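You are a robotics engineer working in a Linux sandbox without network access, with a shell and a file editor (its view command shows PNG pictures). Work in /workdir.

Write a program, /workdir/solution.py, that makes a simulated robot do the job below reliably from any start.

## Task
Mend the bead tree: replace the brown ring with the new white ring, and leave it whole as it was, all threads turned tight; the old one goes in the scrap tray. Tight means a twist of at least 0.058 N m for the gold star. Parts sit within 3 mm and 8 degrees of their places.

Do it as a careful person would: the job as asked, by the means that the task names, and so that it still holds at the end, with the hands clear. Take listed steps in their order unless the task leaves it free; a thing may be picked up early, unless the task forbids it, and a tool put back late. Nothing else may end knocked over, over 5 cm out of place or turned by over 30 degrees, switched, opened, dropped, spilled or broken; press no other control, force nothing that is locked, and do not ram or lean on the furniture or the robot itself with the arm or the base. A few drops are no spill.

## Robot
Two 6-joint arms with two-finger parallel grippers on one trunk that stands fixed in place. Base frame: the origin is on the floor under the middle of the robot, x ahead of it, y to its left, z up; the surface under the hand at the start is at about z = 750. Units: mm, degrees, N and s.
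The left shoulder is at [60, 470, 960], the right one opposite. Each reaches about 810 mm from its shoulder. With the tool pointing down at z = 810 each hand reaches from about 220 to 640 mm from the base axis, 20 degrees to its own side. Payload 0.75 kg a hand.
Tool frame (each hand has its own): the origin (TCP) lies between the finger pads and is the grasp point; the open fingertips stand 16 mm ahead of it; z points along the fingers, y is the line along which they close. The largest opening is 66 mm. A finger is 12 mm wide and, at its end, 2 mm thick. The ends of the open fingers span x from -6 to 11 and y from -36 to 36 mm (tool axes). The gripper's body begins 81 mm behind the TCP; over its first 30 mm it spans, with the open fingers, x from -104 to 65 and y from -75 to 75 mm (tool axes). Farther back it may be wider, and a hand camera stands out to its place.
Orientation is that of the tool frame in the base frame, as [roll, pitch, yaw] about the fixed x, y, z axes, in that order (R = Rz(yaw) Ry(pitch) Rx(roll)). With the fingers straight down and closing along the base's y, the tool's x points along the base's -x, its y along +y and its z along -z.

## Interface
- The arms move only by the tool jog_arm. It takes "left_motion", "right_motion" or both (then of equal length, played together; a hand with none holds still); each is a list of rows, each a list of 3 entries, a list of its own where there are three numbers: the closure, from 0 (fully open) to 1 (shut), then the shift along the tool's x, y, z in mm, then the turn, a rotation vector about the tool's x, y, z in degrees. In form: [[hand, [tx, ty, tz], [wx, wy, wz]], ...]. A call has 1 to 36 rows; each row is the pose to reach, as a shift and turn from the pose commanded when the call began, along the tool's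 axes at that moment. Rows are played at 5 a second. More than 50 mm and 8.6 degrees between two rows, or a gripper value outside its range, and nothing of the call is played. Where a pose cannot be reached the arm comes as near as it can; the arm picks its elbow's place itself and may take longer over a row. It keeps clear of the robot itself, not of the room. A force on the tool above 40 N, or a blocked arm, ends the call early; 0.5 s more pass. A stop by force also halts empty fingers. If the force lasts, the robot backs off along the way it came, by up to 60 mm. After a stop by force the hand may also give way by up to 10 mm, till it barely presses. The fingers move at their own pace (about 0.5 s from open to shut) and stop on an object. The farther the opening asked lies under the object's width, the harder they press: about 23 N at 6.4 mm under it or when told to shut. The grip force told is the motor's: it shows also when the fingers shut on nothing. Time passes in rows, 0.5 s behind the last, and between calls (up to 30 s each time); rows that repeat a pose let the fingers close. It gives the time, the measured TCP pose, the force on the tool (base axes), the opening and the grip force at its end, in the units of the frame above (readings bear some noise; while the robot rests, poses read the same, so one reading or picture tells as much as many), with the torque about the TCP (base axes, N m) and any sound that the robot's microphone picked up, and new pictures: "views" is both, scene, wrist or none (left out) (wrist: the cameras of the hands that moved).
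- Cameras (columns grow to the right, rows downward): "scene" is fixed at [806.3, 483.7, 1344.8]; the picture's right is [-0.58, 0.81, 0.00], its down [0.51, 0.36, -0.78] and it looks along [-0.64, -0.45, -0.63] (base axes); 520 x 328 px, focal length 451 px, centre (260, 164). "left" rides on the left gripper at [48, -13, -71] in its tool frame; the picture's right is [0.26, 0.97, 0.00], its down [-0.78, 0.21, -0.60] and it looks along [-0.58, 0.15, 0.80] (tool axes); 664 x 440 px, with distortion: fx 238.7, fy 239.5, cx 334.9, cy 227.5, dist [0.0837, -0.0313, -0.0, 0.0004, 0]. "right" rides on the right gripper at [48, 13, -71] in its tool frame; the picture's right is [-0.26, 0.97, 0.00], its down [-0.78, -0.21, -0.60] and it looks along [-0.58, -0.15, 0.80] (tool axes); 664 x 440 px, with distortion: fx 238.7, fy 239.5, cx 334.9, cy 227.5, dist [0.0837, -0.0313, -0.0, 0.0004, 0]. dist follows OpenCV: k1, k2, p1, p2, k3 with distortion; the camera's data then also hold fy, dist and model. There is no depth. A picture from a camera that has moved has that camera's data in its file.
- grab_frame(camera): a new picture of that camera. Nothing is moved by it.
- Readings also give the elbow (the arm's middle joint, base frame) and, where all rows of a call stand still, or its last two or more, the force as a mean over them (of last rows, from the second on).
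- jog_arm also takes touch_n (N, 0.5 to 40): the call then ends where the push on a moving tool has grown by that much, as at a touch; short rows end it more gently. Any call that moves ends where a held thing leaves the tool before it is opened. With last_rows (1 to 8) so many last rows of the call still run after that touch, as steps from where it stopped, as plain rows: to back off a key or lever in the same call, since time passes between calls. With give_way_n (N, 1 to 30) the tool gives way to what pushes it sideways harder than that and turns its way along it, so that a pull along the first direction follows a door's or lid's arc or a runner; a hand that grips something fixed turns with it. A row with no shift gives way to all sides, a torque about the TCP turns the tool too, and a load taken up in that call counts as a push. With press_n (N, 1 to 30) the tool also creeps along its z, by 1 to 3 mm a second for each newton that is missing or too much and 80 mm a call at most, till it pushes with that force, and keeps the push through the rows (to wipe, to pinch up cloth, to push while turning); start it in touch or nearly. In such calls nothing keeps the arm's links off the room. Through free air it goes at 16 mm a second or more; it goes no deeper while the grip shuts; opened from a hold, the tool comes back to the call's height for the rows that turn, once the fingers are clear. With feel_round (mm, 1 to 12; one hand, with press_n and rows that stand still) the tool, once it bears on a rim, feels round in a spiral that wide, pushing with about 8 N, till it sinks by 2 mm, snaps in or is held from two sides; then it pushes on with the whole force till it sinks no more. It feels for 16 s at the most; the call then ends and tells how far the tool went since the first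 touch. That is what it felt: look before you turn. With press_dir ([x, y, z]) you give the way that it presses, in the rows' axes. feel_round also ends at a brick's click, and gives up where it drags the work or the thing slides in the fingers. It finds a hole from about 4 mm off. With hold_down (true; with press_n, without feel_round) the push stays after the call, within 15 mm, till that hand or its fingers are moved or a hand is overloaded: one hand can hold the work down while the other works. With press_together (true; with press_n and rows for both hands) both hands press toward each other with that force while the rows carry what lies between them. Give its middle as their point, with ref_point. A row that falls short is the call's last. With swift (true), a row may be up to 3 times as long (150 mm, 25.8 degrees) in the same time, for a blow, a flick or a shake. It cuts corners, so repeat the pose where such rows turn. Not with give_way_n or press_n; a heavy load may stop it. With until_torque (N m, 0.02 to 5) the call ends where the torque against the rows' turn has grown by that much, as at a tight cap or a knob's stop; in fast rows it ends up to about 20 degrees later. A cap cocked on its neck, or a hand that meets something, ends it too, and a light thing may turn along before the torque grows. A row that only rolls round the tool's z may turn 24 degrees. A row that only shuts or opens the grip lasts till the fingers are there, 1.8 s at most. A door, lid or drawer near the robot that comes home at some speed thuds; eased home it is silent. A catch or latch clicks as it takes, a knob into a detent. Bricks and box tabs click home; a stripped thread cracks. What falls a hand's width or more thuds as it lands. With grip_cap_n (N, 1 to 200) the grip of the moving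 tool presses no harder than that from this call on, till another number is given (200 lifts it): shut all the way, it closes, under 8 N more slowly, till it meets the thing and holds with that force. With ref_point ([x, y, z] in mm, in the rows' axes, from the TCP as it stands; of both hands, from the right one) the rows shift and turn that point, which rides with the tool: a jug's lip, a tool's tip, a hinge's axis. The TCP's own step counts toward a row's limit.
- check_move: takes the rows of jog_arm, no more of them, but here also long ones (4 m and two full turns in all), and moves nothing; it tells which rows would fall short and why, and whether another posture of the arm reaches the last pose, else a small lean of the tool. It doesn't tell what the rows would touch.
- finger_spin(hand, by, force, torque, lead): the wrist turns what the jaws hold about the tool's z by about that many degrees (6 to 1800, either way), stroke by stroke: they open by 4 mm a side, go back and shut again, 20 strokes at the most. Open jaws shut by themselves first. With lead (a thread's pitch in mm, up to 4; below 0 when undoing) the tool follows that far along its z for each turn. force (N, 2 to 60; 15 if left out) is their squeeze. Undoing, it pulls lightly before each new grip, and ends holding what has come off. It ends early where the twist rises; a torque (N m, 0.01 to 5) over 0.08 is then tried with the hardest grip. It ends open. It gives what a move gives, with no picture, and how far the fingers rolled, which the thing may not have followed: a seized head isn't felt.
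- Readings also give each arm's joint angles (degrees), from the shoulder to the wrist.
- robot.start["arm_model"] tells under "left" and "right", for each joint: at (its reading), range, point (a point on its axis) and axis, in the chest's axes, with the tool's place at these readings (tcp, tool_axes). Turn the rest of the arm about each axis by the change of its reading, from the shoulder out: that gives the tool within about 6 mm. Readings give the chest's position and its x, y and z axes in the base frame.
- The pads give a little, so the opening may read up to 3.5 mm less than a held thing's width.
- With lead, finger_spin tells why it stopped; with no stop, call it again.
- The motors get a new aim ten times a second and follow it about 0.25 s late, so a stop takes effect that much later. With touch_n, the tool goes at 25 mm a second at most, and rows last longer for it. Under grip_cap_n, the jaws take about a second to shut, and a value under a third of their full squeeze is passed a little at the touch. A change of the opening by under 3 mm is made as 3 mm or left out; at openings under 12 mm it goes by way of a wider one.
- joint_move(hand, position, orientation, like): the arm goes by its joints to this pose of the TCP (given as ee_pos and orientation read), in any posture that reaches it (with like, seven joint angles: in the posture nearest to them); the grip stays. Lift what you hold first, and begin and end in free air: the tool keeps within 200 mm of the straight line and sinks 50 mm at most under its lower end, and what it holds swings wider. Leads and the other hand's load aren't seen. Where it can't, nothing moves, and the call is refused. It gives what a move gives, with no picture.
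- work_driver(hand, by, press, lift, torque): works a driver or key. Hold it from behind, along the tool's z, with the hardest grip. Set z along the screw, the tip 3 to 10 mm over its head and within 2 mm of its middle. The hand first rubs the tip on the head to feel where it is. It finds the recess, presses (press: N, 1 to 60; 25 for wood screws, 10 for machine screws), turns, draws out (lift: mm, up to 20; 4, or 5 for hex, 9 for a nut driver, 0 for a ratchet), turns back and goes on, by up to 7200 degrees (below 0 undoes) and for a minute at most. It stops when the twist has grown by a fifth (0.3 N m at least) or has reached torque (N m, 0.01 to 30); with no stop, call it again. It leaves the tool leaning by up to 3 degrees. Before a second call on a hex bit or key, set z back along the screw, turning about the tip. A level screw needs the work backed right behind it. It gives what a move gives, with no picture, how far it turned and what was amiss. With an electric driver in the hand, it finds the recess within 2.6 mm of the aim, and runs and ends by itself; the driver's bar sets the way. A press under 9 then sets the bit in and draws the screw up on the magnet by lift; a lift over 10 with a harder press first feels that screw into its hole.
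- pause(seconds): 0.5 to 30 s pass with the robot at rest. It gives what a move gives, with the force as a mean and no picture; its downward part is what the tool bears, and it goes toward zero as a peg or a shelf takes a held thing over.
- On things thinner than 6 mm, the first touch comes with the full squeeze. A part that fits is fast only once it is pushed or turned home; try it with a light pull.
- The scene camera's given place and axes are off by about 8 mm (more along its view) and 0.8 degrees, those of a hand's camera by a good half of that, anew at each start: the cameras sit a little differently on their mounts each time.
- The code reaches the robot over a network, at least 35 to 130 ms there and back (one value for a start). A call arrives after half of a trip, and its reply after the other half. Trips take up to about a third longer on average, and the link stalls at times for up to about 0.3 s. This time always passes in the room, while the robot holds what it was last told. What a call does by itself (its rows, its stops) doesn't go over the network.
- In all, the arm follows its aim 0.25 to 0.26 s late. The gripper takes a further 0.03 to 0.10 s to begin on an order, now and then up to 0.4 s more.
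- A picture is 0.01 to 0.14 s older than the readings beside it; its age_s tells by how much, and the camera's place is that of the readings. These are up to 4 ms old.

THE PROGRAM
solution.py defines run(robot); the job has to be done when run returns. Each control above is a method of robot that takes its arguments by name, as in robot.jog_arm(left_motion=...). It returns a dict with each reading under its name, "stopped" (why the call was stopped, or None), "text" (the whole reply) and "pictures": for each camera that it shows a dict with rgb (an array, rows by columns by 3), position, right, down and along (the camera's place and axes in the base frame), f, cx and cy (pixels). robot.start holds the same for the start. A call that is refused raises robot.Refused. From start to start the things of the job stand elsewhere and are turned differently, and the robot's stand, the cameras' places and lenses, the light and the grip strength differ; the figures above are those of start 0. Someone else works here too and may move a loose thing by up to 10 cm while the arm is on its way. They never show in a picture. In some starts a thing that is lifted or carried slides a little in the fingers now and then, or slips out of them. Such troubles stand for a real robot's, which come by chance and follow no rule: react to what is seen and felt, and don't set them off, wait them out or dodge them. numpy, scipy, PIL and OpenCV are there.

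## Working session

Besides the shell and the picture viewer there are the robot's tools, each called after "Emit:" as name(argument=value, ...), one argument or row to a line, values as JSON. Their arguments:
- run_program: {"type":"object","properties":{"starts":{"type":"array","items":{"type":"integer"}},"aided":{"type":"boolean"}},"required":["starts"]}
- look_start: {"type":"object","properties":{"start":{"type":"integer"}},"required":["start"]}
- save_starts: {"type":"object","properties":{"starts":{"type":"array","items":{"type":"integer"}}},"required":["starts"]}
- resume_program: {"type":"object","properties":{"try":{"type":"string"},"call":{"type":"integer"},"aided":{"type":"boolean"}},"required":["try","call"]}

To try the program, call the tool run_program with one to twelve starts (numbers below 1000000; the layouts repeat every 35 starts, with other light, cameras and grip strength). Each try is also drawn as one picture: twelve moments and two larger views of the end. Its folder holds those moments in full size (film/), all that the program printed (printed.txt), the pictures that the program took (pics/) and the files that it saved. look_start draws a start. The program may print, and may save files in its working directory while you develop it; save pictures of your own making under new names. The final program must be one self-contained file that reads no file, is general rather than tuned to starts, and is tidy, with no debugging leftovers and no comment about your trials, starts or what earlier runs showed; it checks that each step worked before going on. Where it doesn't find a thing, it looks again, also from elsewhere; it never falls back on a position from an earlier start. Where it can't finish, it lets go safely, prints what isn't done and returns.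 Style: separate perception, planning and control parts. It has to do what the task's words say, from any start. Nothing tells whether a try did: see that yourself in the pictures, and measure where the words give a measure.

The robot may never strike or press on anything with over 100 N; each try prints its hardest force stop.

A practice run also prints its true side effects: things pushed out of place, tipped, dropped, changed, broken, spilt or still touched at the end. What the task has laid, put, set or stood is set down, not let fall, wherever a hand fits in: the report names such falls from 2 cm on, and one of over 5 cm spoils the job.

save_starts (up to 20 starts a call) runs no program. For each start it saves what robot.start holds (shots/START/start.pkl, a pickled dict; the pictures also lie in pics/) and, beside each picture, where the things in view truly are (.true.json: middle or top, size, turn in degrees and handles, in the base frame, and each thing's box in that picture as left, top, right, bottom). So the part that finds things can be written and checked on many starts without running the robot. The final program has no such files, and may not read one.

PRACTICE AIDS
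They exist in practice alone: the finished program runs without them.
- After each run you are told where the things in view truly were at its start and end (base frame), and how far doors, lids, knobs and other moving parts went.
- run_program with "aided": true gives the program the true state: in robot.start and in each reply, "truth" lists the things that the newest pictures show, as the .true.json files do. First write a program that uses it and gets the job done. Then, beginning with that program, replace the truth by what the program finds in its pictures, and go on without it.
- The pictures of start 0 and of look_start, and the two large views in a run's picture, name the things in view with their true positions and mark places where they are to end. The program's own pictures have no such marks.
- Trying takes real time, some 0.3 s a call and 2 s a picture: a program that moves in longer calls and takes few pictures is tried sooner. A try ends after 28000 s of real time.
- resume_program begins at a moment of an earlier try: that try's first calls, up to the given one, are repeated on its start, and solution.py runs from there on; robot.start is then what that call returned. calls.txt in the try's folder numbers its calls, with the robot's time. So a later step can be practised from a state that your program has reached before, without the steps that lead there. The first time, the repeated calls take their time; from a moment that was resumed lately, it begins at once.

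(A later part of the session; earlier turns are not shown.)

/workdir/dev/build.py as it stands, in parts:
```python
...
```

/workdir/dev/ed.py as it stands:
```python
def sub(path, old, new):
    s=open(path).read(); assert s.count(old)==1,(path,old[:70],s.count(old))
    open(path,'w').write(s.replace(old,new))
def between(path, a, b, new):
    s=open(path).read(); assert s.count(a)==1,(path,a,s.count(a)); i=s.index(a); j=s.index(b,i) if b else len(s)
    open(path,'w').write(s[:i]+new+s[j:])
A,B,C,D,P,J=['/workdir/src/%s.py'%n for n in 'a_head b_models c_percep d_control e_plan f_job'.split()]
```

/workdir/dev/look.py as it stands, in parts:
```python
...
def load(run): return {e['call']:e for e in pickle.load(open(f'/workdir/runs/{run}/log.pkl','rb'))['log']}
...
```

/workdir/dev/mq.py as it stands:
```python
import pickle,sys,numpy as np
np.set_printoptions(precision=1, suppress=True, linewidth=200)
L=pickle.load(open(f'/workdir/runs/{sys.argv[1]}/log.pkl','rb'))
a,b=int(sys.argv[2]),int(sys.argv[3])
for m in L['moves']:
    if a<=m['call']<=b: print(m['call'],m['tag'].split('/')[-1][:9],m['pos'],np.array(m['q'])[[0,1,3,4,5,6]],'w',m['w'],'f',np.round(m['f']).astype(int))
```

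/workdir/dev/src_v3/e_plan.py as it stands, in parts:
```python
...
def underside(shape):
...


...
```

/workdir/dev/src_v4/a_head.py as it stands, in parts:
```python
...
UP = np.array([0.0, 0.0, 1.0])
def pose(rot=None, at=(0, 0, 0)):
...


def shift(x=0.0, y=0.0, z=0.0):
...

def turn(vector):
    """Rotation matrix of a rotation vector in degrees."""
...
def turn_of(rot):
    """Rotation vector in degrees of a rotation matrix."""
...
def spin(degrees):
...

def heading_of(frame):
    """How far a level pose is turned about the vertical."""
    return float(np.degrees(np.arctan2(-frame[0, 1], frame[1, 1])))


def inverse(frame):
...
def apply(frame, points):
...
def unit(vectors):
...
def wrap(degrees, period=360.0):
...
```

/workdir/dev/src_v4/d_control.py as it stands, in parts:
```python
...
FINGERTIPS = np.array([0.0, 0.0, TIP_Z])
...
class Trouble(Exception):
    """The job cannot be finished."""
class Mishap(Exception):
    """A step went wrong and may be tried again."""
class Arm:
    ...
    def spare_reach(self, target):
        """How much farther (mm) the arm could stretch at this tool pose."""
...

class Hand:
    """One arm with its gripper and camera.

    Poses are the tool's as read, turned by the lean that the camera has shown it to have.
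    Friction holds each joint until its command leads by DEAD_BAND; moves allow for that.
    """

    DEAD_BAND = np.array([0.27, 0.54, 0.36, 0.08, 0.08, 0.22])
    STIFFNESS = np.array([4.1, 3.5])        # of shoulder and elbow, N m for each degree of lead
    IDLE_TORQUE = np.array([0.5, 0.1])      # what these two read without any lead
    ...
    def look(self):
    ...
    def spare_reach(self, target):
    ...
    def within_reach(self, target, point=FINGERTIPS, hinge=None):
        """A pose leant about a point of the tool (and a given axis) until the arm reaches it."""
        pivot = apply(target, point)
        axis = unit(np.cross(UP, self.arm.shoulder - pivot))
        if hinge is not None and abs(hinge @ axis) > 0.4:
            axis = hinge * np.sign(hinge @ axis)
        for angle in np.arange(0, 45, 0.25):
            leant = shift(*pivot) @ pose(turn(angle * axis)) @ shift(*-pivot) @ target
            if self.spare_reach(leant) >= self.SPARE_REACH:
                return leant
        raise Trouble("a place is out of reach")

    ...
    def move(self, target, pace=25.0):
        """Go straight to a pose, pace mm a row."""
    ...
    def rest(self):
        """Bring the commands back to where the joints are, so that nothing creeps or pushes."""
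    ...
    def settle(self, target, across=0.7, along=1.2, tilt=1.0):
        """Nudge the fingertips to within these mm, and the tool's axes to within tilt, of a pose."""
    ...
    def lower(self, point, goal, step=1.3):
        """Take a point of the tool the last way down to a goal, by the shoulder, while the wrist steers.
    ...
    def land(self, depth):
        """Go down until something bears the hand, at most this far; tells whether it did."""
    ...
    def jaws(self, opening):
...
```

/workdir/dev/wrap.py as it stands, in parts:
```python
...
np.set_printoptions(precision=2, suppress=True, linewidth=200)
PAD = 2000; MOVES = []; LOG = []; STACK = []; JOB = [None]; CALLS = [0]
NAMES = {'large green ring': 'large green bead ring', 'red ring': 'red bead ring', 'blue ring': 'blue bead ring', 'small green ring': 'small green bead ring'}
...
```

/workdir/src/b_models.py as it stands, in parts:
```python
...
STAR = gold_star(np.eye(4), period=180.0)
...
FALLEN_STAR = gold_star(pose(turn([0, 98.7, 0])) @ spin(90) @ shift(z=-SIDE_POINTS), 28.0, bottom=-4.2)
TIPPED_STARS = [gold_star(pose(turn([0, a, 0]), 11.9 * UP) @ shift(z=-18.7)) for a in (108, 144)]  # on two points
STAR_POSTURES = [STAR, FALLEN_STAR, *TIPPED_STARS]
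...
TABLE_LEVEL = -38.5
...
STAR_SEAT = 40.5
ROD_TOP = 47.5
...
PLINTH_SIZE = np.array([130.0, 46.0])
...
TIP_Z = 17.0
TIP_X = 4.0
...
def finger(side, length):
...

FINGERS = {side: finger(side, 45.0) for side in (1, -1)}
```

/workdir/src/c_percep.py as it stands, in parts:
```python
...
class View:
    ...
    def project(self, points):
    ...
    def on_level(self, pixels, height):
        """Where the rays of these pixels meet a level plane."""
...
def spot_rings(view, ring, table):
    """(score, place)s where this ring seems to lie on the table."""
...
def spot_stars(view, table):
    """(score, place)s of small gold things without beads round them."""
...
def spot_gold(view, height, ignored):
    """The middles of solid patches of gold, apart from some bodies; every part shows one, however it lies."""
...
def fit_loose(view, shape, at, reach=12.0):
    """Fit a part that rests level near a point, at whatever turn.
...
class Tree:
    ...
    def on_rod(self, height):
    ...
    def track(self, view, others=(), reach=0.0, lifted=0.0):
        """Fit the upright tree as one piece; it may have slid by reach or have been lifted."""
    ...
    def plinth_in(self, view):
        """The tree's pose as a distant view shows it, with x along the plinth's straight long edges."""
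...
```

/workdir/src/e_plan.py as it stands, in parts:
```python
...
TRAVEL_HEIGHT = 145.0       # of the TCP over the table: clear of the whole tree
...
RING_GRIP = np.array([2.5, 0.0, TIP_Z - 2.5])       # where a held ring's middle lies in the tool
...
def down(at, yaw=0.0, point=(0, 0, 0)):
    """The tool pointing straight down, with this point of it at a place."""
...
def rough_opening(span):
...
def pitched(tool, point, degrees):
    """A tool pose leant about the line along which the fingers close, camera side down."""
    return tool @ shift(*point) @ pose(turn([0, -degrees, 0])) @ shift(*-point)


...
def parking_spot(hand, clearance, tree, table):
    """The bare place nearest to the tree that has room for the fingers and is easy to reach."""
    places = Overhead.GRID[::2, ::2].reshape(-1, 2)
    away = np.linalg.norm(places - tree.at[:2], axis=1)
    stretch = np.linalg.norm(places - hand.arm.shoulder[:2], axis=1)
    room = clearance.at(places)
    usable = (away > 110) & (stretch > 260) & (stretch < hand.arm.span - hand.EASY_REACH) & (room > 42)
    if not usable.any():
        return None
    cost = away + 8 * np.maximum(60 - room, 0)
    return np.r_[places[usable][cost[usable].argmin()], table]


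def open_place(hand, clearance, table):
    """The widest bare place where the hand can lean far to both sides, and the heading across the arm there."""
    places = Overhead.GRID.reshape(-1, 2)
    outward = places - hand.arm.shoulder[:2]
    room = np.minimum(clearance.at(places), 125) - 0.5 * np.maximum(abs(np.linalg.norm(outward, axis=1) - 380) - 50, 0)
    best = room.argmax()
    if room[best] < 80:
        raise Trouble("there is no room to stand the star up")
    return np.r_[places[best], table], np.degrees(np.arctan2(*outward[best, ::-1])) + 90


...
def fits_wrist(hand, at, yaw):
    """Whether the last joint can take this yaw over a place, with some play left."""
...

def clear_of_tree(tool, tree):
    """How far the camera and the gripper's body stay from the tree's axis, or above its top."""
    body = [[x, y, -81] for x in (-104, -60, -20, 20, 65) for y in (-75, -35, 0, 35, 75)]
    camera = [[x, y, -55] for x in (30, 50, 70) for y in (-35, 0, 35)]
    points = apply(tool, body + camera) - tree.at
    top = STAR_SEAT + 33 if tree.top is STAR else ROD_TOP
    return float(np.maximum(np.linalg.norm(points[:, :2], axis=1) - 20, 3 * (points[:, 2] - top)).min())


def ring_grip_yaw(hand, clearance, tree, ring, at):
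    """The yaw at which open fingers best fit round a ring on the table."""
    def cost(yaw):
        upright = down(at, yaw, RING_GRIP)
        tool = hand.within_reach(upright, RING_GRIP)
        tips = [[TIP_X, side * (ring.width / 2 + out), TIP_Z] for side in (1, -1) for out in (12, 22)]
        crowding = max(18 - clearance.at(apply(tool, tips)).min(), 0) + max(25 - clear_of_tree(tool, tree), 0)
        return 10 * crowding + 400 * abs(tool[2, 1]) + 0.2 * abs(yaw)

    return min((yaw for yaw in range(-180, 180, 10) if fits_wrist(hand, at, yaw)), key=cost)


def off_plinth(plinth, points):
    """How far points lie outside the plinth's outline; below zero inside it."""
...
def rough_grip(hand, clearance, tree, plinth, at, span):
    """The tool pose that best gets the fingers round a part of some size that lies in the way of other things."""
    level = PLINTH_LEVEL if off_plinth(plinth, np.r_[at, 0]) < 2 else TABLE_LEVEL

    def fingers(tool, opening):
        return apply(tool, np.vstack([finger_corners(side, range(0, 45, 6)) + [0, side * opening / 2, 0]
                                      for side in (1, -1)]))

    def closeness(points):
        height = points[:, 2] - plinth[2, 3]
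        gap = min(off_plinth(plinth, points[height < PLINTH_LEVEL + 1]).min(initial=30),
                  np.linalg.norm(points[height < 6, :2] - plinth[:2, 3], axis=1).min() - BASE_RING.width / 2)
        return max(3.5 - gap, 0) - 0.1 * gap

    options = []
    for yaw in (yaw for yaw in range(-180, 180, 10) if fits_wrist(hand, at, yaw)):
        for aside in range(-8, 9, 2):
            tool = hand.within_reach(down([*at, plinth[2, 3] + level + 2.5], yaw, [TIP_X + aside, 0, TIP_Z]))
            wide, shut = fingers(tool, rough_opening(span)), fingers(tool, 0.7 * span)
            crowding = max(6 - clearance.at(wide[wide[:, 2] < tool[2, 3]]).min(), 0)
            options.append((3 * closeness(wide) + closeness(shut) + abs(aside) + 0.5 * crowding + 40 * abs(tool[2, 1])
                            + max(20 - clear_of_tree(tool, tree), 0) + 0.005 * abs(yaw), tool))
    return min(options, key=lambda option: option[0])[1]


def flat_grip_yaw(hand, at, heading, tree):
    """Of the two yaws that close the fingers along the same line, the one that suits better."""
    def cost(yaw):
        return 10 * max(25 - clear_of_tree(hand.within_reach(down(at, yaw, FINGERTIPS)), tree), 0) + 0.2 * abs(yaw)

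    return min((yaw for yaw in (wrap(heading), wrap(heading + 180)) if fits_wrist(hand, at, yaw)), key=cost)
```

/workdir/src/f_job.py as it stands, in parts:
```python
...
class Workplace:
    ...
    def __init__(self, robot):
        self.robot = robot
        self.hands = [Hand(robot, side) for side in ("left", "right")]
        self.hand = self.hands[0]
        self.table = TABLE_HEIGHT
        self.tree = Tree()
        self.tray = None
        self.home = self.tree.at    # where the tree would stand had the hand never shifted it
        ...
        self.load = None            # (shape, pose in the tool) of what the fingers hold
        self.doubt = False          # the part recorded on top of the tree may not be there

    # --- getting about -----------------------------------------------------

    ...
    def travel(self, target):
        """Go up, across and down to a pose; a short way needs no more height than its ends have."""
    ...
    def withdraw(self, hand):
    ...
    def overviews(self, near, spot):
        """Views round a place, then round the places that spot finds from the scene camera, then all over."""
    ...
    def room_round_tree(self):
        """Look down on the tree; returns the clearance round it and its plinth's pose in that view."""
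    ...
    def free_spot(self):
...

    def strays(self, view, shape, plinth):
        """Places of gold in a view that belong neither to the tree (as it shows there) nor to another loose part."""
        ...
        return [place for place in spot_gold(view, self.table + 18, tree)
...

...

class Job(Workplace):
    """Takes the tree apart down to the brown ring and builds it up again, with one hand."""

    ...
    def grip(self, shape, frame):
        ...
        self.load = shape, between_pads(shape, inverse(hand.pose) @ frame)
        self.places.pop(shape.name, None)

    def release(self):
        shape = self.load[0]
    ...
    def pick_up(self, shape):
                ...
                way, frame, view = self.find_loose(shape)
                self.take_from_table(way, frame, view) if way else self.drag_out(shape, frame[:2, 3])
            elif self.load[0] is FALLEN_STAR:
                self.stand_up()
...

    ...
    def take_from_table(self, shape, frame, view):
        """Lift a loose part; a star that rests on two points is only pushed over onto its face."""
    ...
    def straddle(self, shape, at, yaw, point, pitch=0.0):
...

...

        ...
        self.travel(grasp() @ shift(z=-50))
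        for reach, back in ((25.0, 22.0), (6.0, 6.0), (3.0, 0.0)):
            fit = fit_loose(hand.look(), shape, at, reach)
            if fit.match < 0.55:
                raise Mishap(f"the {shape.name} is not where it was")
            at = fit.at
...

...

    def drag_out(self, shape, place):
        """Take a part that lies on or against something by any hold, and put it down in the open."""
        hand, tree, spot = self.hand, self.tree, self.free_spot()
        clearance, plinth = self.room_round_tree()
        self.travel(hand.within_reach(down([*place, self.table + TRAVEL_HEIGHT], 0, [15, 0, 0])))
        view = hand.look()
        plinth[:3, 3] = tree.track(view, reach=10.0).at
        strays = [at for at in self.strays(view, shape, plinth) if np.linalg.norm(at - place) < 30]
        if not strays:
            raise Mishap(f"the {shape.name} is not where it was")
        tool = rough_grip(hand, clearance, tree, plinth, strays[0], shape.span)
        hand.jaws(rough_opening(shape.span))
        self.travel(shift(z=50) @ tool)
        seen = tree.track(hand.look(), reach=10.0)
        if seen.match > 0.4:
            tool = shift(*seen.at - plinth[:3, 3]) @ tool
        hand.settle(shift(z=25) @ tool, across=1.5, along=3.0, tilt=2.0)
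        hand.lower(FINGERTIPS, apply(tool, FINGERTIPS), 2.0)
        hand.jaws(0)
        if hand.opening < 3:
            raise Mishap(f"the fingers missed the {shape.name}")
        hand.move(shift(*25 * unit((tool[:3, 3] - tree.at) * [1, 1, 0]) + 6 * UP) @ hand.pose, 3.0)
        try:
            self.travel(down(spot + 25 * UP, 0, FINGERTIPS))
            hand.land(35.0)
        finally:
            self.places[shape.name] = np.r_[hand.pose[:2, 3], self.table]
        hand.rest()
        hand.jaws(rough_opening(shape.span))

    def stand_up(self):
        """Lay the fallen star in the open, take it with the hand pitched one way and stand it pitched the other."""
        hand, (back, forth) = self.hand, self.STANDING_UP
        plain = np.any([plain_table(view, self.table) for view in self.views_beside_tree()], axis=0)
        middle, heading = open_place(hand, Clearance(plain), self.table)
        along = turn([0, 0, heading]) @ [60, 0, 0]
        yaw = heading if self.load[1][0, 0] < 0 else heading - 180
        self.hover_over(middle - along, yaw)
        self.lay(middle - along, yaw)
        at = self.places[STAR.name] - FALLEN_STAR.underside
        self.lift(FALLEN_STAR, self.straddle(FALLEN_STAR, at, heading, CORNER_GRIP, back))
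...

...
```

```bash
cd /workdir && cat > /tmp/e5.py <<'E'
exec(open('/workdir/dev/ed.py').read())
sub(B,"for a in (108, 144)]","for a in (72, 144)]")
E
python3 /tmp/e5.py; grep "NOTE" runs/037_start18/printed.txt | head -2 | cut -c1-300; python3 dev/mq.py 037_start18 492 497 | cut -c1-100;  python3 dev/mq.py 037_start18 532 536 | cut -c1-100; cat > dev/exp.py <<'E'
def EXPERIMENT(robot):
    job = Job(robot); hand = job.hand
    for h in job.hands: job.withdraw(h)
    hand.move(down([330, 100, 900]))
    first = True
    for yaw in (0, 90):
      for lean in (0, 15, 30):
        line = 'yaw %d lean %2d: ' % (yaw, lean)
        for ang in (-45, -20, 0, 25, 50):
            out = turn([0, 0, ang]) @ [1, 0, 0]; lo = None
            for r in range(300, 139, -20):
                at = r * out + 752 * UP
                t = shift(*at) @ pose(turn(lean * np.cross(UP, out))) @ shift(*-at) @ down(at, yaw, FINGERTIPS)
                if hand.spare_reach(t) < 15: continue
                rows = []
                for tt in (shift(z=100) @ t, t):
                    st = inverse(hand.reading) @ tt; rows.append([0, st[:3, 3].tolist(), turn_of(st).tolist()])
                rep = robot._r.check_move(left_motion=rows)
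                bad = 'short' in rep['text']
                if first and bad: print(rep['text'][:500], list(rep)); first = False
                if bad: break
                lo = r
            line += ' %d:%s' % (ang, lo)
        print(line)
E
sed -i "s/PAD = 2000/PAD = 10/" dev/wrap.py; python3 dev/build.py exp.py;  sed -i "s/PAD = 10;/PAD = 2000;/" dev/wrap.py
```

```text
 146  252   NOTE [('heard', 'thud')]
 536  921   NOTE [('left hand out of reach, approached as far as the arm can', "row 1 (row 1: the arm would meet the robot's body; short by 14.0 mm and 2.0 degr")]
492 take_from [210.1, -65.6, 769.6] [76.1 52.7 62.1 -5.6 62.7 78.2] w 46.6 f [-2  6  3]
493 take_from [210.2, -64.3, 768.4] [76.1 52.8 62.1 -5.7 62.9 78.2] w 46.6 f [-2 10  3]
494 take_from [210.2, -64.2, 768.2] [76.1 52.9 62.1 -5.7 62.9 78.2] w 46.6 f [-1  0  2]
495 take_from [211.7, -64.3, 768.0] [76.1 52.9 62.2 -6.1 62.6 78.7] w 46.6 f [ 2 -7  0]
496 lower [211.9, -65.1, 767.3] [76.1 52.9 62.3 -6.2 62.3 78.9] w 46.6 f [ 2 -4  2]
497 lower [211.9, -65.0, 767.0] [76.1 52.9 62.3 -6.2 62.3 78.9] w 46.6 f [0 3 3]
532 lower [211.4, -65.0, 764.9] [76.1 53.1 62.3 -6.  62.1 78.8] w 46.6 f [-1  1  5]
533 lower [211.4, -65.0, 764.9] [76.1 53.1 62.3 -6.  62.1 78.8] w 46.6 f [0 0 4]
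534 lower [211.4, -65.0, 764.9] [76.1 53.1 62.3 -6.  62.1 78.8] w 46.6 f [-1  0  4]
535 lower [211.4, -65.0, 764.9] [76.1 53.1 62.3 -6.  62.1 78.8] w 46.6 f [0 2 6]
536 recover [210.7, -61.2, 764.6] [76.1 52.9 62.7 -6.  62.7 78.8] w 47.0 f [  5 -17  -2]
```

Emit:
run_program(
  starts=[18],
  aided=true,
)

```text
start 18: the program ran to its end; ended at 18 s after 91 calls; force stops 0; side effects: none; picture: runs/038_start18/film.png
truly, at the start (base frame, mm): large green bead ring middle [390.0, 20.0, 788.0], turned -90.0 degrees; white ring middle [273.0, 118.0, 754.0], turned -18.0 degrees; red bead ring middle [390.0, 20.0, 806.0], turned -90.0 degrees; blue bead ring middle [390.0, 20.0, 815.0], turned -90.0 degrees; small green bead ring middle [390.0, 20.0, 824.0], turned -90.0 degrees; gold star middle [390.0, 20.0, 845.0], turned -90.0 degrees; brown ring middle [390.0, 20.0, 797.0], turned -90.0 degrees; scrap tray top [310.0, -130.0, 754.0], turned -90.0 degrees; scrap tray middle [310.0, -130.0, 760.0], turned -90.0 degrees; black marble plinth middle [390.0, 20.0, 793.0], turned -90.0 degrees; bead spoon middle [485.0, -70.0, 757.0], turned -85.0 degrees; big-eye needle middle [634.0, -117.0, 860.0], turned -120.0 degrees; pearl stringing needle middle [642.0, -111.0, 831.0], turned -120.0 degrees; bead sorting dish middle [520.0, 70.0, 763.0], turned -90.0 degrees; zip bag with silver chain middle [597.0, -173.0, 752.0], turned -90.0 degrees; zip bag with fine gold chain middle [539.0, -308.0, 751.0], turned -90.0 degrees
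truly, at the end (base frame, mm): large green bead ring middle [390.0, 20.0, 788.0], turned -90.0 degrees; white ring middle [273.0, 118.0, 754.0], turned -18.0 degrees; red bead ring middle [390.0, 20.0, 806.0], turned -90.0 degrees; blue bead ring middle [390.0, 20.0, 815.0], turned -90.0 degrees; small green bead ring middle [390.0, 20.0, 824.0], turned -90.0 degrees; gold star middle [390.0, 20.0, 845.0], turned -90.0 degrees; brown ring middle [390.0, 20.0, 797.0], turned -90.0 degrees; scrap tray top [310.0, -130.0, 754.0], turned -90.0 degrees; black marble plinth middle [390.0, 20.0, 793.0], turned -90.0 degrees; bead sorting dish middle [520.0, 70.0, 763.0], turned -90.0 degrees; tare key middle [494.0, 259.0, 768.0], slid to -0.0 (shut 0.0, open 2.0); steel weighing cup middle [560.0, 175.0, 770.0], turned -90.0 degrees; scrap tray middle [310.0, -130.0, 760.0], turned -90.0 degrees; bead spoon middle [485.0, -70.0, 757.0], turned -85.0 degrees; gram scale middle [548.0, 300.0, 761.0], turned -90.0 degrees; navy gift box lid middle [510.0, -485.0, 777.0], turned -90.0 degrees
truly, parts that move: tare key slides from 0 (shut) to 2 (open) mm: -0 at the start, -0 to -0 on the way, -0 at the end
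left hand would fall short: row 2 (row 2: the arm would meet the robot's body; short by 78.0 mm and 0.0 degrees; no clear posture reaches the last pose from here) ['stopped', 'text', 'left hand would fall short', 'truth', 'pictures']
yaw 0 lean  0:  -45:None -20:220 0:220 25:240 50:None
yaw 0 lean 15:  -45:None -20:200 0:200 25:220 50:300
yaw 0 lean 30:  -45:None -20:None 0:200 25:220 50:300
yaw 90 lean  0:  -45:None -20:260 0:240 25:260 50:None
yaw 90 lean 15:  -45:None -20:None 0:220 25:260 50:None
yaw 90 lean 30:  -45:None -20:None 0:220 25:240 50:None
```

```bash
cd /workdir && cat > /tmp/e6.py <<'E'
exec(open('/workdir/dev/ed.py').read())
sub(B,"""FINGERS = {side: finger(side, 45.0) for side in (1, -1)}
""","""FINGERS = {side: finger(side, 45.0) for side in (1, -1)}
GRIPPER_BODY = np.array([[x, y, -81] for x in (-104, -60, -20, 20, 65) for y in (-75, -35, 0, 35, 75)]
                        + [[x, y, -55] for x in (30, 50, 65) for y in (-35, 0, 35)])
TRUNK_FRONT = 152.0     # the robot keeps its grippers ahead of this x
""")
sub(D,'''        """A pose leant about a point of the tool (and a given axis) until the arm reaches it."""
        pivot = apply(target, point)
''','''        """A pose leant about a point of the tool: off the trunk, and (about a given axis) until the arm reaches it."""
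        pivot = apply(target, point)
        target = turned_about(pivot, [0, min(into_trunk(target) / 1.5, 18), 0]) @ target
''')
sub(D,"""            leant = shift(*pivot) @ pose(turn(angle * axis)) @ shift(*-pivot) @ target
""","""            leant = turned_about(pivot, angle * axis) @ target
""")
sub(D,"""class Hand:
""",'''def into_trunk(tool):
    """By how much the gripper comes too near to the robot's trunk."""
    return max(TRUNK_FRONT - apply(tool, GRIPPER_BODY)[:, 0].min(), 0)


class Hand:
''')
sub(A,"""def heading_of(frame):
""","""def turned_about(point, vector):
    return pose(at=point) @ pose(turn(vector)) @ pose(at=-point)


def heading_of(frame):
""")
sub(P,"""    return tool @ shift(*point) @ pose(turn([0, -degrees, 0])) @ shift(*-point)
""","""    return tool @ turned_about(point, [0, -degrees, 0])
""")
between(P,"def clear_of_tree(tool, tree):","def ring_grip_yaw",'''def awkwardness(hand, upright, tree):
    """A measure of how near gripper and camera come to the tree and the trunk, and how the arm has to tip the jaws."""
    tool = hand.within_reach(upright)
    points = apply(tool, GRIPPER_BODY) - tree.at
    top = STAR_SEAT + STAR.span if tree.top is STAR else ROD_TOP
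    clear = np.maximum(np.linalg.norm(points[:, :2], axis=1) - 20, 3 * (points[:, 2] - top)).min()
    return max(25 - clear, 0) + 0.5 * into_trunk(upright) + 40 * abs(tool[2, 1]) + 0.01 * abs(heading_of(upright))


''')
between(P,"    def cost(yaw):\n        upright = down(at, yaw, RING_GRIP)","    return min((yaw for yaw in range(-180, 180, 10)",'''    def cost(yaw):
        tool = down(at, yaw, RING_GRIP)
        tips = [[TIP_X, side * (ring.width / 2 + out), TIP_Z] for side in (1, -1) for out in (12, 22)]
        return max(18 - clearance.at(apply(tool, tips)).min(), 0) + awkwardness(hand, tool, tree)

''')
between(P,"    options = []\n    for yaw in (yaw for","def flat_grip_yaw",'''    def cost(upright):
        tool = hand.within_reach(upright)
        wide, shut = fingers(tool, rough_opening(span)), fingers(tool, 0.7 * span)
        crowding = max(6 - clearance.at(wide[wide[:, 2] < tool[2, 3]]).min(), 0)
        aside = np.linalg.norm(apply(upright, [TIP_X, 0, 0])[:2] - at)
        return 3 * closeness(wide) + closeness(shut) + aside + 0.5 * crowding + awkwardness(hand, upright, tree)

    options = [down([*at, plinth[2, 3] + level + 3], yaw, [TIP_X + aside, 0, TIP_Z])
               for yaw in range(-180, 180, 10) if fits_wrist(hand, at, yaw) for aside in range(-8, 9, 2)]
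    return hand.within_reach(min(options, key=cost))


''')
between(P,"    def cost(yaw):\n        return 10 * max(25 - clear_of_tree","    return min((yaw for yaw in (wrap(heading)","")
sub(P,"""    return min((yaw for yaw in (wrap(heading), wrap(heading + 180)) if fits_wrist(hand, at, yaw)), key=cost)
""","""    return min((yaw for yaw in (wrap(heading), wrap(heading + 180)) if fits_wrist(hand, at, yaw)),
               key=lambda yaw: awkwardness(hand, down(at, yaw, FINGERTIPS), tree))
""")
sub(P,"""    usable = (away > 110) & (stretch > 260) & (stretch < hand.arm.span - hand.EASY_REACH) & (room > 42)
""","""    usable = ((away > 110) & (room > 42) & (places[:, 0] > TRUNK_FRONT + 100)
              & (stretch > 260) & (stretch < hand.arm.span - hand.EASY_REACH))
""")
sub(P,"""    best = room.argmax()
""","""    best = (room * (places[:, 0] > TRUNK_FRONT + 170)).argmax()
""")
between(J,"    def strays(self, view, shape, plinth):","class Job(Workplace):",'''    def unclaimed(self, shape, place):
        """Whether no other loose part is known to lie at a place."""
        return all(np.linalg.norm(place - other[:2]) > 25 for name, other in self.places.items() if name != shape.name)

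    def strays(self, view, shape, plinth):
        """Places of gold in a view that belong neither to the tree (as it shows there) nor to another part."""
        tree = [(part, shift(*plinth[:3, 3] - self.tree.at) @ frame) for part, frame in self.tree.bodies]
        return [place for place in spot_gold(view, self.table + 18, tree) if self.unclaimed(shape, place)]

    def find_loose(self, shape):
        """Search the table for a part; returns its shape as it rests, its pose and the view that shows it.

        The shape is None for a part that lies on or against something.
        """
        def spot(view):
            found = spot_stars(view, self.table) if shape is STAR else spot_rings(view, shape, self.table)
            return [place for _, place in found if np.linalg.norm(place - self.tree.at[:2]) > 25
                    and self.unclaimed(shape, place) and self.hand.spare_reach(down([*place, self.table])) > -80]

        last = self.places.get(shape.name, self.tree.on_rod(TABLE_LEVEL))
        for view in self.overviews(last, spot):
            plinth = self.tree.plinth_in(view)
            fits = [fit_loose(view, way, np.r_[place, last[2]] - way.underside)
                    for place in spot(view) for way in (STAR_POSTURES if shape is STAR else [shape])]
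            fit = max((f for f in fits if abs(f.at[2] - last[2]) < 25), key=lambda f: f.match, default=None)
            if fit and fit.match > (0.72 if shape is STAR else 0.6):
                way = fit.parts[0][0]
                at = view.on_level(view.project(fit.at), last[2] - way.underside[2])[0]
                if off_plinth(plinth, at) > shape.span / 2 + 4:
                    self.places[shape.name] = at + way.underside
                    return way, shift(*at) @ spin(heading_of(fit.frame)), view
            for place in self.strays(view, shape, plinth):
                if np.linalg.norm(place - self.tree.at[:2]) < 110 or np.linalg.norm(place - last[:2]) < 70:
                    return None, shift(*place, self.table), view
        raise Trouble(f"the {shape.name} is not to be found")


''')
sub(J,"""        self.doubt = False          # the part recorded on top of the tree may not be there
""","""        self.doubt = False          # the part recorded on top of the tree may not be there
        self.grabs = 0              # how often the hand has reached for a loose part since its last good grip
""")
sub(J,"""                self.take_from_table(way, frame, view) if way else self.drag_out(shape, frame[:2, 3])
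""","""                self.grabs += 1
                if way is None or self.grabs % 3 == 0:
                    self.drag_out(shape, frame[:2, 3])
                else:
                    self.take_from_table(way, frame, view)
""")
sub(J,"""        self.places.pop(shape.name, None)
""","""        self.places.pop(shape.name, None)
        self.grabs = 0
""")
sub(J,"""        for reach, back in ((25.0, 22.0), (6.0, 6.0), (3.0, 0.0)):
            fit = fit_loose(hand.look(), shape, at, reach)
            if fit.match < 0.55:
""","""        for reach, least, back in ((25.0, 0.55, 22.0), (6.0, 0.45, 6.0), (3.0, 0.4, 0.0)):
            fit = fit_loose(hand.look(), shape, at, reach)
            if fit.match < least:
""")
between(J,"    def drag_out(self, shape, place):","    def stand_up(self):",'''    def drag_out(self, shape, place):
        """Take a part that lies on or against something by any hold, and put it down in the open."""
        hand, spot = self.hand, self.free_spot()
        self.grab(shape, self.approach_stray(shape, place))
        outward = (hand.pose[:3, 3] - self.tree.at) * [1, 1, 0]
        hand.move(shift(*unit(outward) * np.clip(85 - np.linalg.norm(outward), 0, 25) + 6 * UP) @ hand.pose, 3.0)
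        try:
            self.travel(down(spot + 25 * UP, 0, FINGERTIPS))
            hand.land(35.0)
        finally:
            self.places[shape.name] = np.r_[hand.pose[:2, 3], self.table]
        hand.rest()
        hand.jaws(rough_opening(shape.span))

    def approach_stray(self, shape, place):
        """Look straight down on a stray part and bring the hand over it; returns the pose that takes it."""
        hand, tree = self.hand, self.tree
        clearance, plinth = self.room_round_tree()
        self.travel(down([*place, self.table + TRAVEL_HEIGHT], 0, [15, 0, 0]))
        view = hand.look()
        plinth[:3, 3] = tree.track(view, reach=10.0).at
        strays = [at for at in self.strays(view, shape, plinth) if np.linalg.norm(at - place) < 30]
        if not strays:
            raise Mishap(f"the {shape.name} is not where it was")
        tool = rough_grip(hand, clearance, tree, plinth, strays[0], shape.span)
        hand.jaws(rough_opening(shape.span))
        self.travel(shift(z=50) @ tool)
        seen = tree.track(hand.look(), reach=10.0)
        return shift(*seen.at - plinth[:3, 3]) @ tool if seen.match > 0.4 else tool

    def grab(self, shape, tool):
        """Shut the fingers at a pose, or higher up if they catch the plinth's sides there."""
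        hand = self.hand
        for height in (0.0, 3.0, 6.0):
            hand.settle(shift(z=15) @ tool, across=1.5, along=3.0, tilt=2.0)
            hand.lower(FINGERTIPS, apply(tool, FINGERTIPS) + height * UP)
            hand.jaws(0)
            if hand.opening > 3 and not 0.7 < PLINTH_SIZE[1] - hand.opening < 4.5:
                return
            hand.jaws(rough_opening(shape.span))
            if hand.opening < 3:
                break
        raise Mishap(f"the fingers missed the {shape.name}")

''')
sub(J,"""            if hand.opening > 3 and not 0.7 < PLINTH_SIZE[1] - hand.opening < 4.5:
                return
            hand.jaws(rough_opening(shape.span))
            if hand.opening < 3:
                break
""","""            if hand.opening < 3:
                break
            if not 0.7 < PLINTH_SIZE[1] - hand.opening < 4.5:
                return
            hand.jaws(rough_opening(shape.span))
""")
E
python3 /tmp/e6.py; grep -n "clear_of_tree" src/*.py; sed -n '/^def awkwardness/,$p' src/e_plan.py; python3 - <<'E'
import json
W=[]
for s in range(35):
    import glob
    T={}
    for f in glob.glob(f'/workdir/shots/{s}/pics/*.true.json'):
        for t in json.load(open(f))['things']:
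            if 'centre' in t: T[t['name']]=t['centre']
    W.append((s,[int(x) for x in T.get('black marble plinth',[0,0])[:2]],[int(x) for x in T.get('white ring',[0,0])[:2]],[int(x) for x in T.get('scrap tray',[0,0])[:2]]))
print(' '.join('%d:%s%s%s'%w for w in W).replace(', ',','))
E
```

```text
def awkwardness(hand, upright, tree):
    """A measure of how near gripper and camera come to the tree and the trunk, and how the arm has to tip the jaws."""
    tool = hand.within_reach(upright)
    points = apply(tool, GRIPPER_BODY) - tree.at
    top = STAR_SEAT + STAR.span if tree.top is STAR else ROD_TOP
    clear = np.maximum(np.linalg.norm(points[:, :2], axis=1) - 20, 3 * (points[:, 2] - top)).min()
    return max(25 - clear, 0) + 0.5 * into_trunk(upright) + 40 * abs(tool[2, 1]) + 0.01 * abs(heading_of(upright))


def ring_grip_yaw(hand, clearance, tree, ring, at):
    """The yaw at which open fingers best fit round a ring on the table."""
    def cost(yaw):
        tool = down(at, yaw, RING_GRIP)
        tips = [[TIP_X, side * (ring.width / 2 + out), TIP_Z] for side in (1, -1) for out in (12, 22)]
        return max(18 - clearance.at(apply(tool, tips)).min(), 0) + awkwardness(hand, tool, tree)

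    return min((yaw for yaw in range(-180, 180, 10) if fits_wrist(hand, at, yaw)), key=cost)


def off_plinth(plinth, points):
    """How far points lie outside the plinth's outline; below zero inside it."""
    return (abs(apply(inverse(plinth), points)[..., :2]) - PLINTH_SIZE / 2).max(axis=-1)


def rough_grip(hand, clearance, tree, plinth, at, span):
    """The tool pose that best gets the fingers round a part of some size that lies in the way of other things."""
    level = PLINTH_LEVEL if off_plinth(plinth, np.r_[at, 0]) < 2 else TABLE_LEVEL

    def fingers(tool, opening):
        return apply(tool, np.vstack([finger_corners(side, range(0, 45, 6)) + [0, side * opening / 2, 0]
                                      for side in (1, -1)]))

    def closeness(points):
        height = points[:, 2] - plinth[2, 3]
        gap = min(off_plinth(plinth, points[height < PLINTH_LEVEL + 1]).min(initial=30),
                  np.linalg.norm(points[height < 6, :2] - plinth[:2, 3], axis=1).min() - BASE_RING.width / 2)
        return max(3.5 - gap, 0) - 0.1 * gap

    def cost(upright):
        tool = hand.within_reach(upright)
        wide, shut = fingers(tool, rough_opening(span)), fingers(tool, 0.7 * span)
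        crowding = max(6 - clearance.at(wide[wide[:, 2] < tool[2, 3]]).min(), 0)
        aside = np.linalg.norm(apply(upright, [TIP_X, 0, 0])[:2] - at)
        return 3 * closeness(wide) + closeness(shut) + aside + 0.5 * crowding + awkwardness(hand, upright, tree)

    options = [down([*at, plinth[2, 3] + level + 3], yaw, [TIP_X + aside, 0, TIP_Z])
               for yaw in range(-180, 180, 10) if fits_wrist(hand, at, yaw) for aside in range(-8, 9, 2)]
    return hand.within_reach(min(options, key=cost))


def flat_grip_yaw(hand, at, heading, tree):
    """Of the two yaws that close the fingers along the same line, the one that suits better."""
    return min((yaw for yaw in (wrap(heading), wrap(heading + 180)) if fits_wrist(hand, at, yaw)),
               key=lambda yaw: awkwardness(hand, down(at, yaw, FINGERTIPS), tree))


0:[490,170][407,318][402,128] 1:[390,70][250,236][310,-80] 2:[440,20][366,3][360,-130] 3:[490,170][405,178][410,20] 4:[390,120][314,98][310,-30] 5:[540,170][411,365][460,20] 6:[390,120][314,116][310,-30] 7:[440,20][340,186][360,-130] 8:[440,70][481,258][360,-80] 9:[440,20][354,195][343,24] 10:[490,70][481,258][410,-80] 11:[540,120][484,328][460,-30] 12:[390,70][269,155][310,-80] 13:[540,120][406,185][460,-30] 14:[440,70][359,129][360,-80] 15:[440,20][371,129][360,-130] 16:[440,20][405,215][360,-130] 17:[390,20][405,157][310,-130] 18:[390,20][273,118][310,-130] 19:[340,120][233,151][260,-30] 20:[490,70][397,172][410,-80] 21:[390,70][306,257][310,-80] 22:[490,170][516,322][410,20] 23:[440,20][444,116][360,-130] 24:[440,20][353,124][360,-130] 25:[440,170][358,341][360,20] 26:[440,70][324,250][360,-80] 27:[390,20][300,23][310,-130] 28:[340,70][254,105][260,-80] 29:[390,70][243,219][310,-80] 30:[390,20][395,198][281,43] 31:[440,120][317,260][360,-30] 32:[440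,170][306,277][343,153] 33:[390,70][292,71][310,-80] 34:[440,-30][416,88][360,-180]
```

```bash
cd /workdir && ls dev src && wc -l src/*.py && cat dev/build.py && cat dev/drops.py
```

```text
dev:
an_fric.py
an_fric2.py
base.py
build.py
dbg.py
drops.py
e1.py
e10.py
e2.py
e3.py
e4.py
e5.py
e6.py
e7.py
e8.py
e9.py
ed.py
exp.py
fingerV.pkl
fit_fingers.py
fit_fingers2.py
fit_ring.py
fit_rod.py
fit_star.py
fit_tree.py
fit_tree2.py
fit_tree3.py
geo.py
kin.py
lib.py
look.py
mk.sh
mkres.py
mont.py
mq.py
mv.py
p0.pkl
p1.pkl
show.sh
src_v1
src_v2
src_v3
src_v4
t1.py
t2.py
t3.py
t4.py
t5.py
t_coarse.py
t_gold.py
t_lifts.py
t_plinth.py
t_star.py
t_star2.py
t_top.py
t_tray.py
t_x.py
wrap.py

src:
a_head.py
b_models.py
c_percep.py
d_control.py
e_plan.py
f_job.py
   88 src/a_head.py
  164 src/b_models.py
  633 src/c_percep.py
  324 src/d_control.py
  174 src/e_plan.py
  721 src/f_job.py
 2104 total
"""build.py [final] | [run call step [experiment.py]]"""
import sys,glob,pickle
src=''.join(open(f).read().rstrip('\n')+'\n\n\n' for f in sorted(glob.glob('/workdir/src/[a-y]_*.py'))).rstrip('\n')+'\n'
a=sys.argv[1:]
if a!=['final']:
    res=None; exp='EXPERIMENT = None\n'
    if len(a)>=3:
        L=pickle.load(open(f'/workdir/runs/{a[0]}/log.pkl','rb')); e=[x for x in L['log'] if x['call']==int(a[1])][0]
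        res=dict(model=L['model'],state=e['state'],call=e['call'],step=int(a[2]))
    if len(a) in (1,4): exp=open('/workdir/dev/'+a[-1]).read()
    src+='RESUME = %r\n'%res+open('/workdir/dev/wrap.py').read()+exp
compile(src,'solution.py','exec'); open('/workdir/solution.py','w').write(src)
PLAN = {('off', 'small green ring'), ('off', 'blue ring'), ('off', 'red ring'), ('off', 'brown ring'), ('on', 'white ring'), ('on', 'gold star'), ('off', 'gold star')}
def _drop(job, phase, shape):
    if (phase, shape.name) not in PLAN: return
    PLAN.discard((phase, shape.name)); hand = job.hand
    rng = np.random.default_rng(int(job.tree.at[0] * 100) + CALLS[0])
    off = np.array([rng.uniform(-35, 35), rng.uniform(20, 65) * rng.choice([-1, 1, 1])])
    job.travel(down([*(job.tree.at[:2] + off), job.table + TRAVEL_HEIGHT], rng.uniform(-30, 30)))
    hand.jaws(hand.opening + 4); hand.jaws(0)
    say('DROP', shape.name, off)
    raise Mishap('dropped')
_lift_off, _thread_on, _find_loose, _unscrew = Job.lift_off, Job.thread_on, Job.find_loose, Job.unscrew
def lift_off(j, ring): _lift_off(j, ring); _drop(j, 'off', ring)
def unscrew(j): _unscrew(j); _drop(j, 'off', STAR)
def thread_on(j, taken): _drop(j, 'on', j.load[0]); _thread_on(j, taken)
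def find_loose(j, shape):
    r = _find_loose(j, shape); say('FOUND', r[0] and 'square', r[1][:3, 3], _tr(j.hand.reply, shape.name, 'black marble plinth')); return r
Job.lift_off, Job.thread_on, Job.find_loose, Job.unscrew = lift_off, thread_on, find_loose, unscrew
EXPERIMENT = None
```

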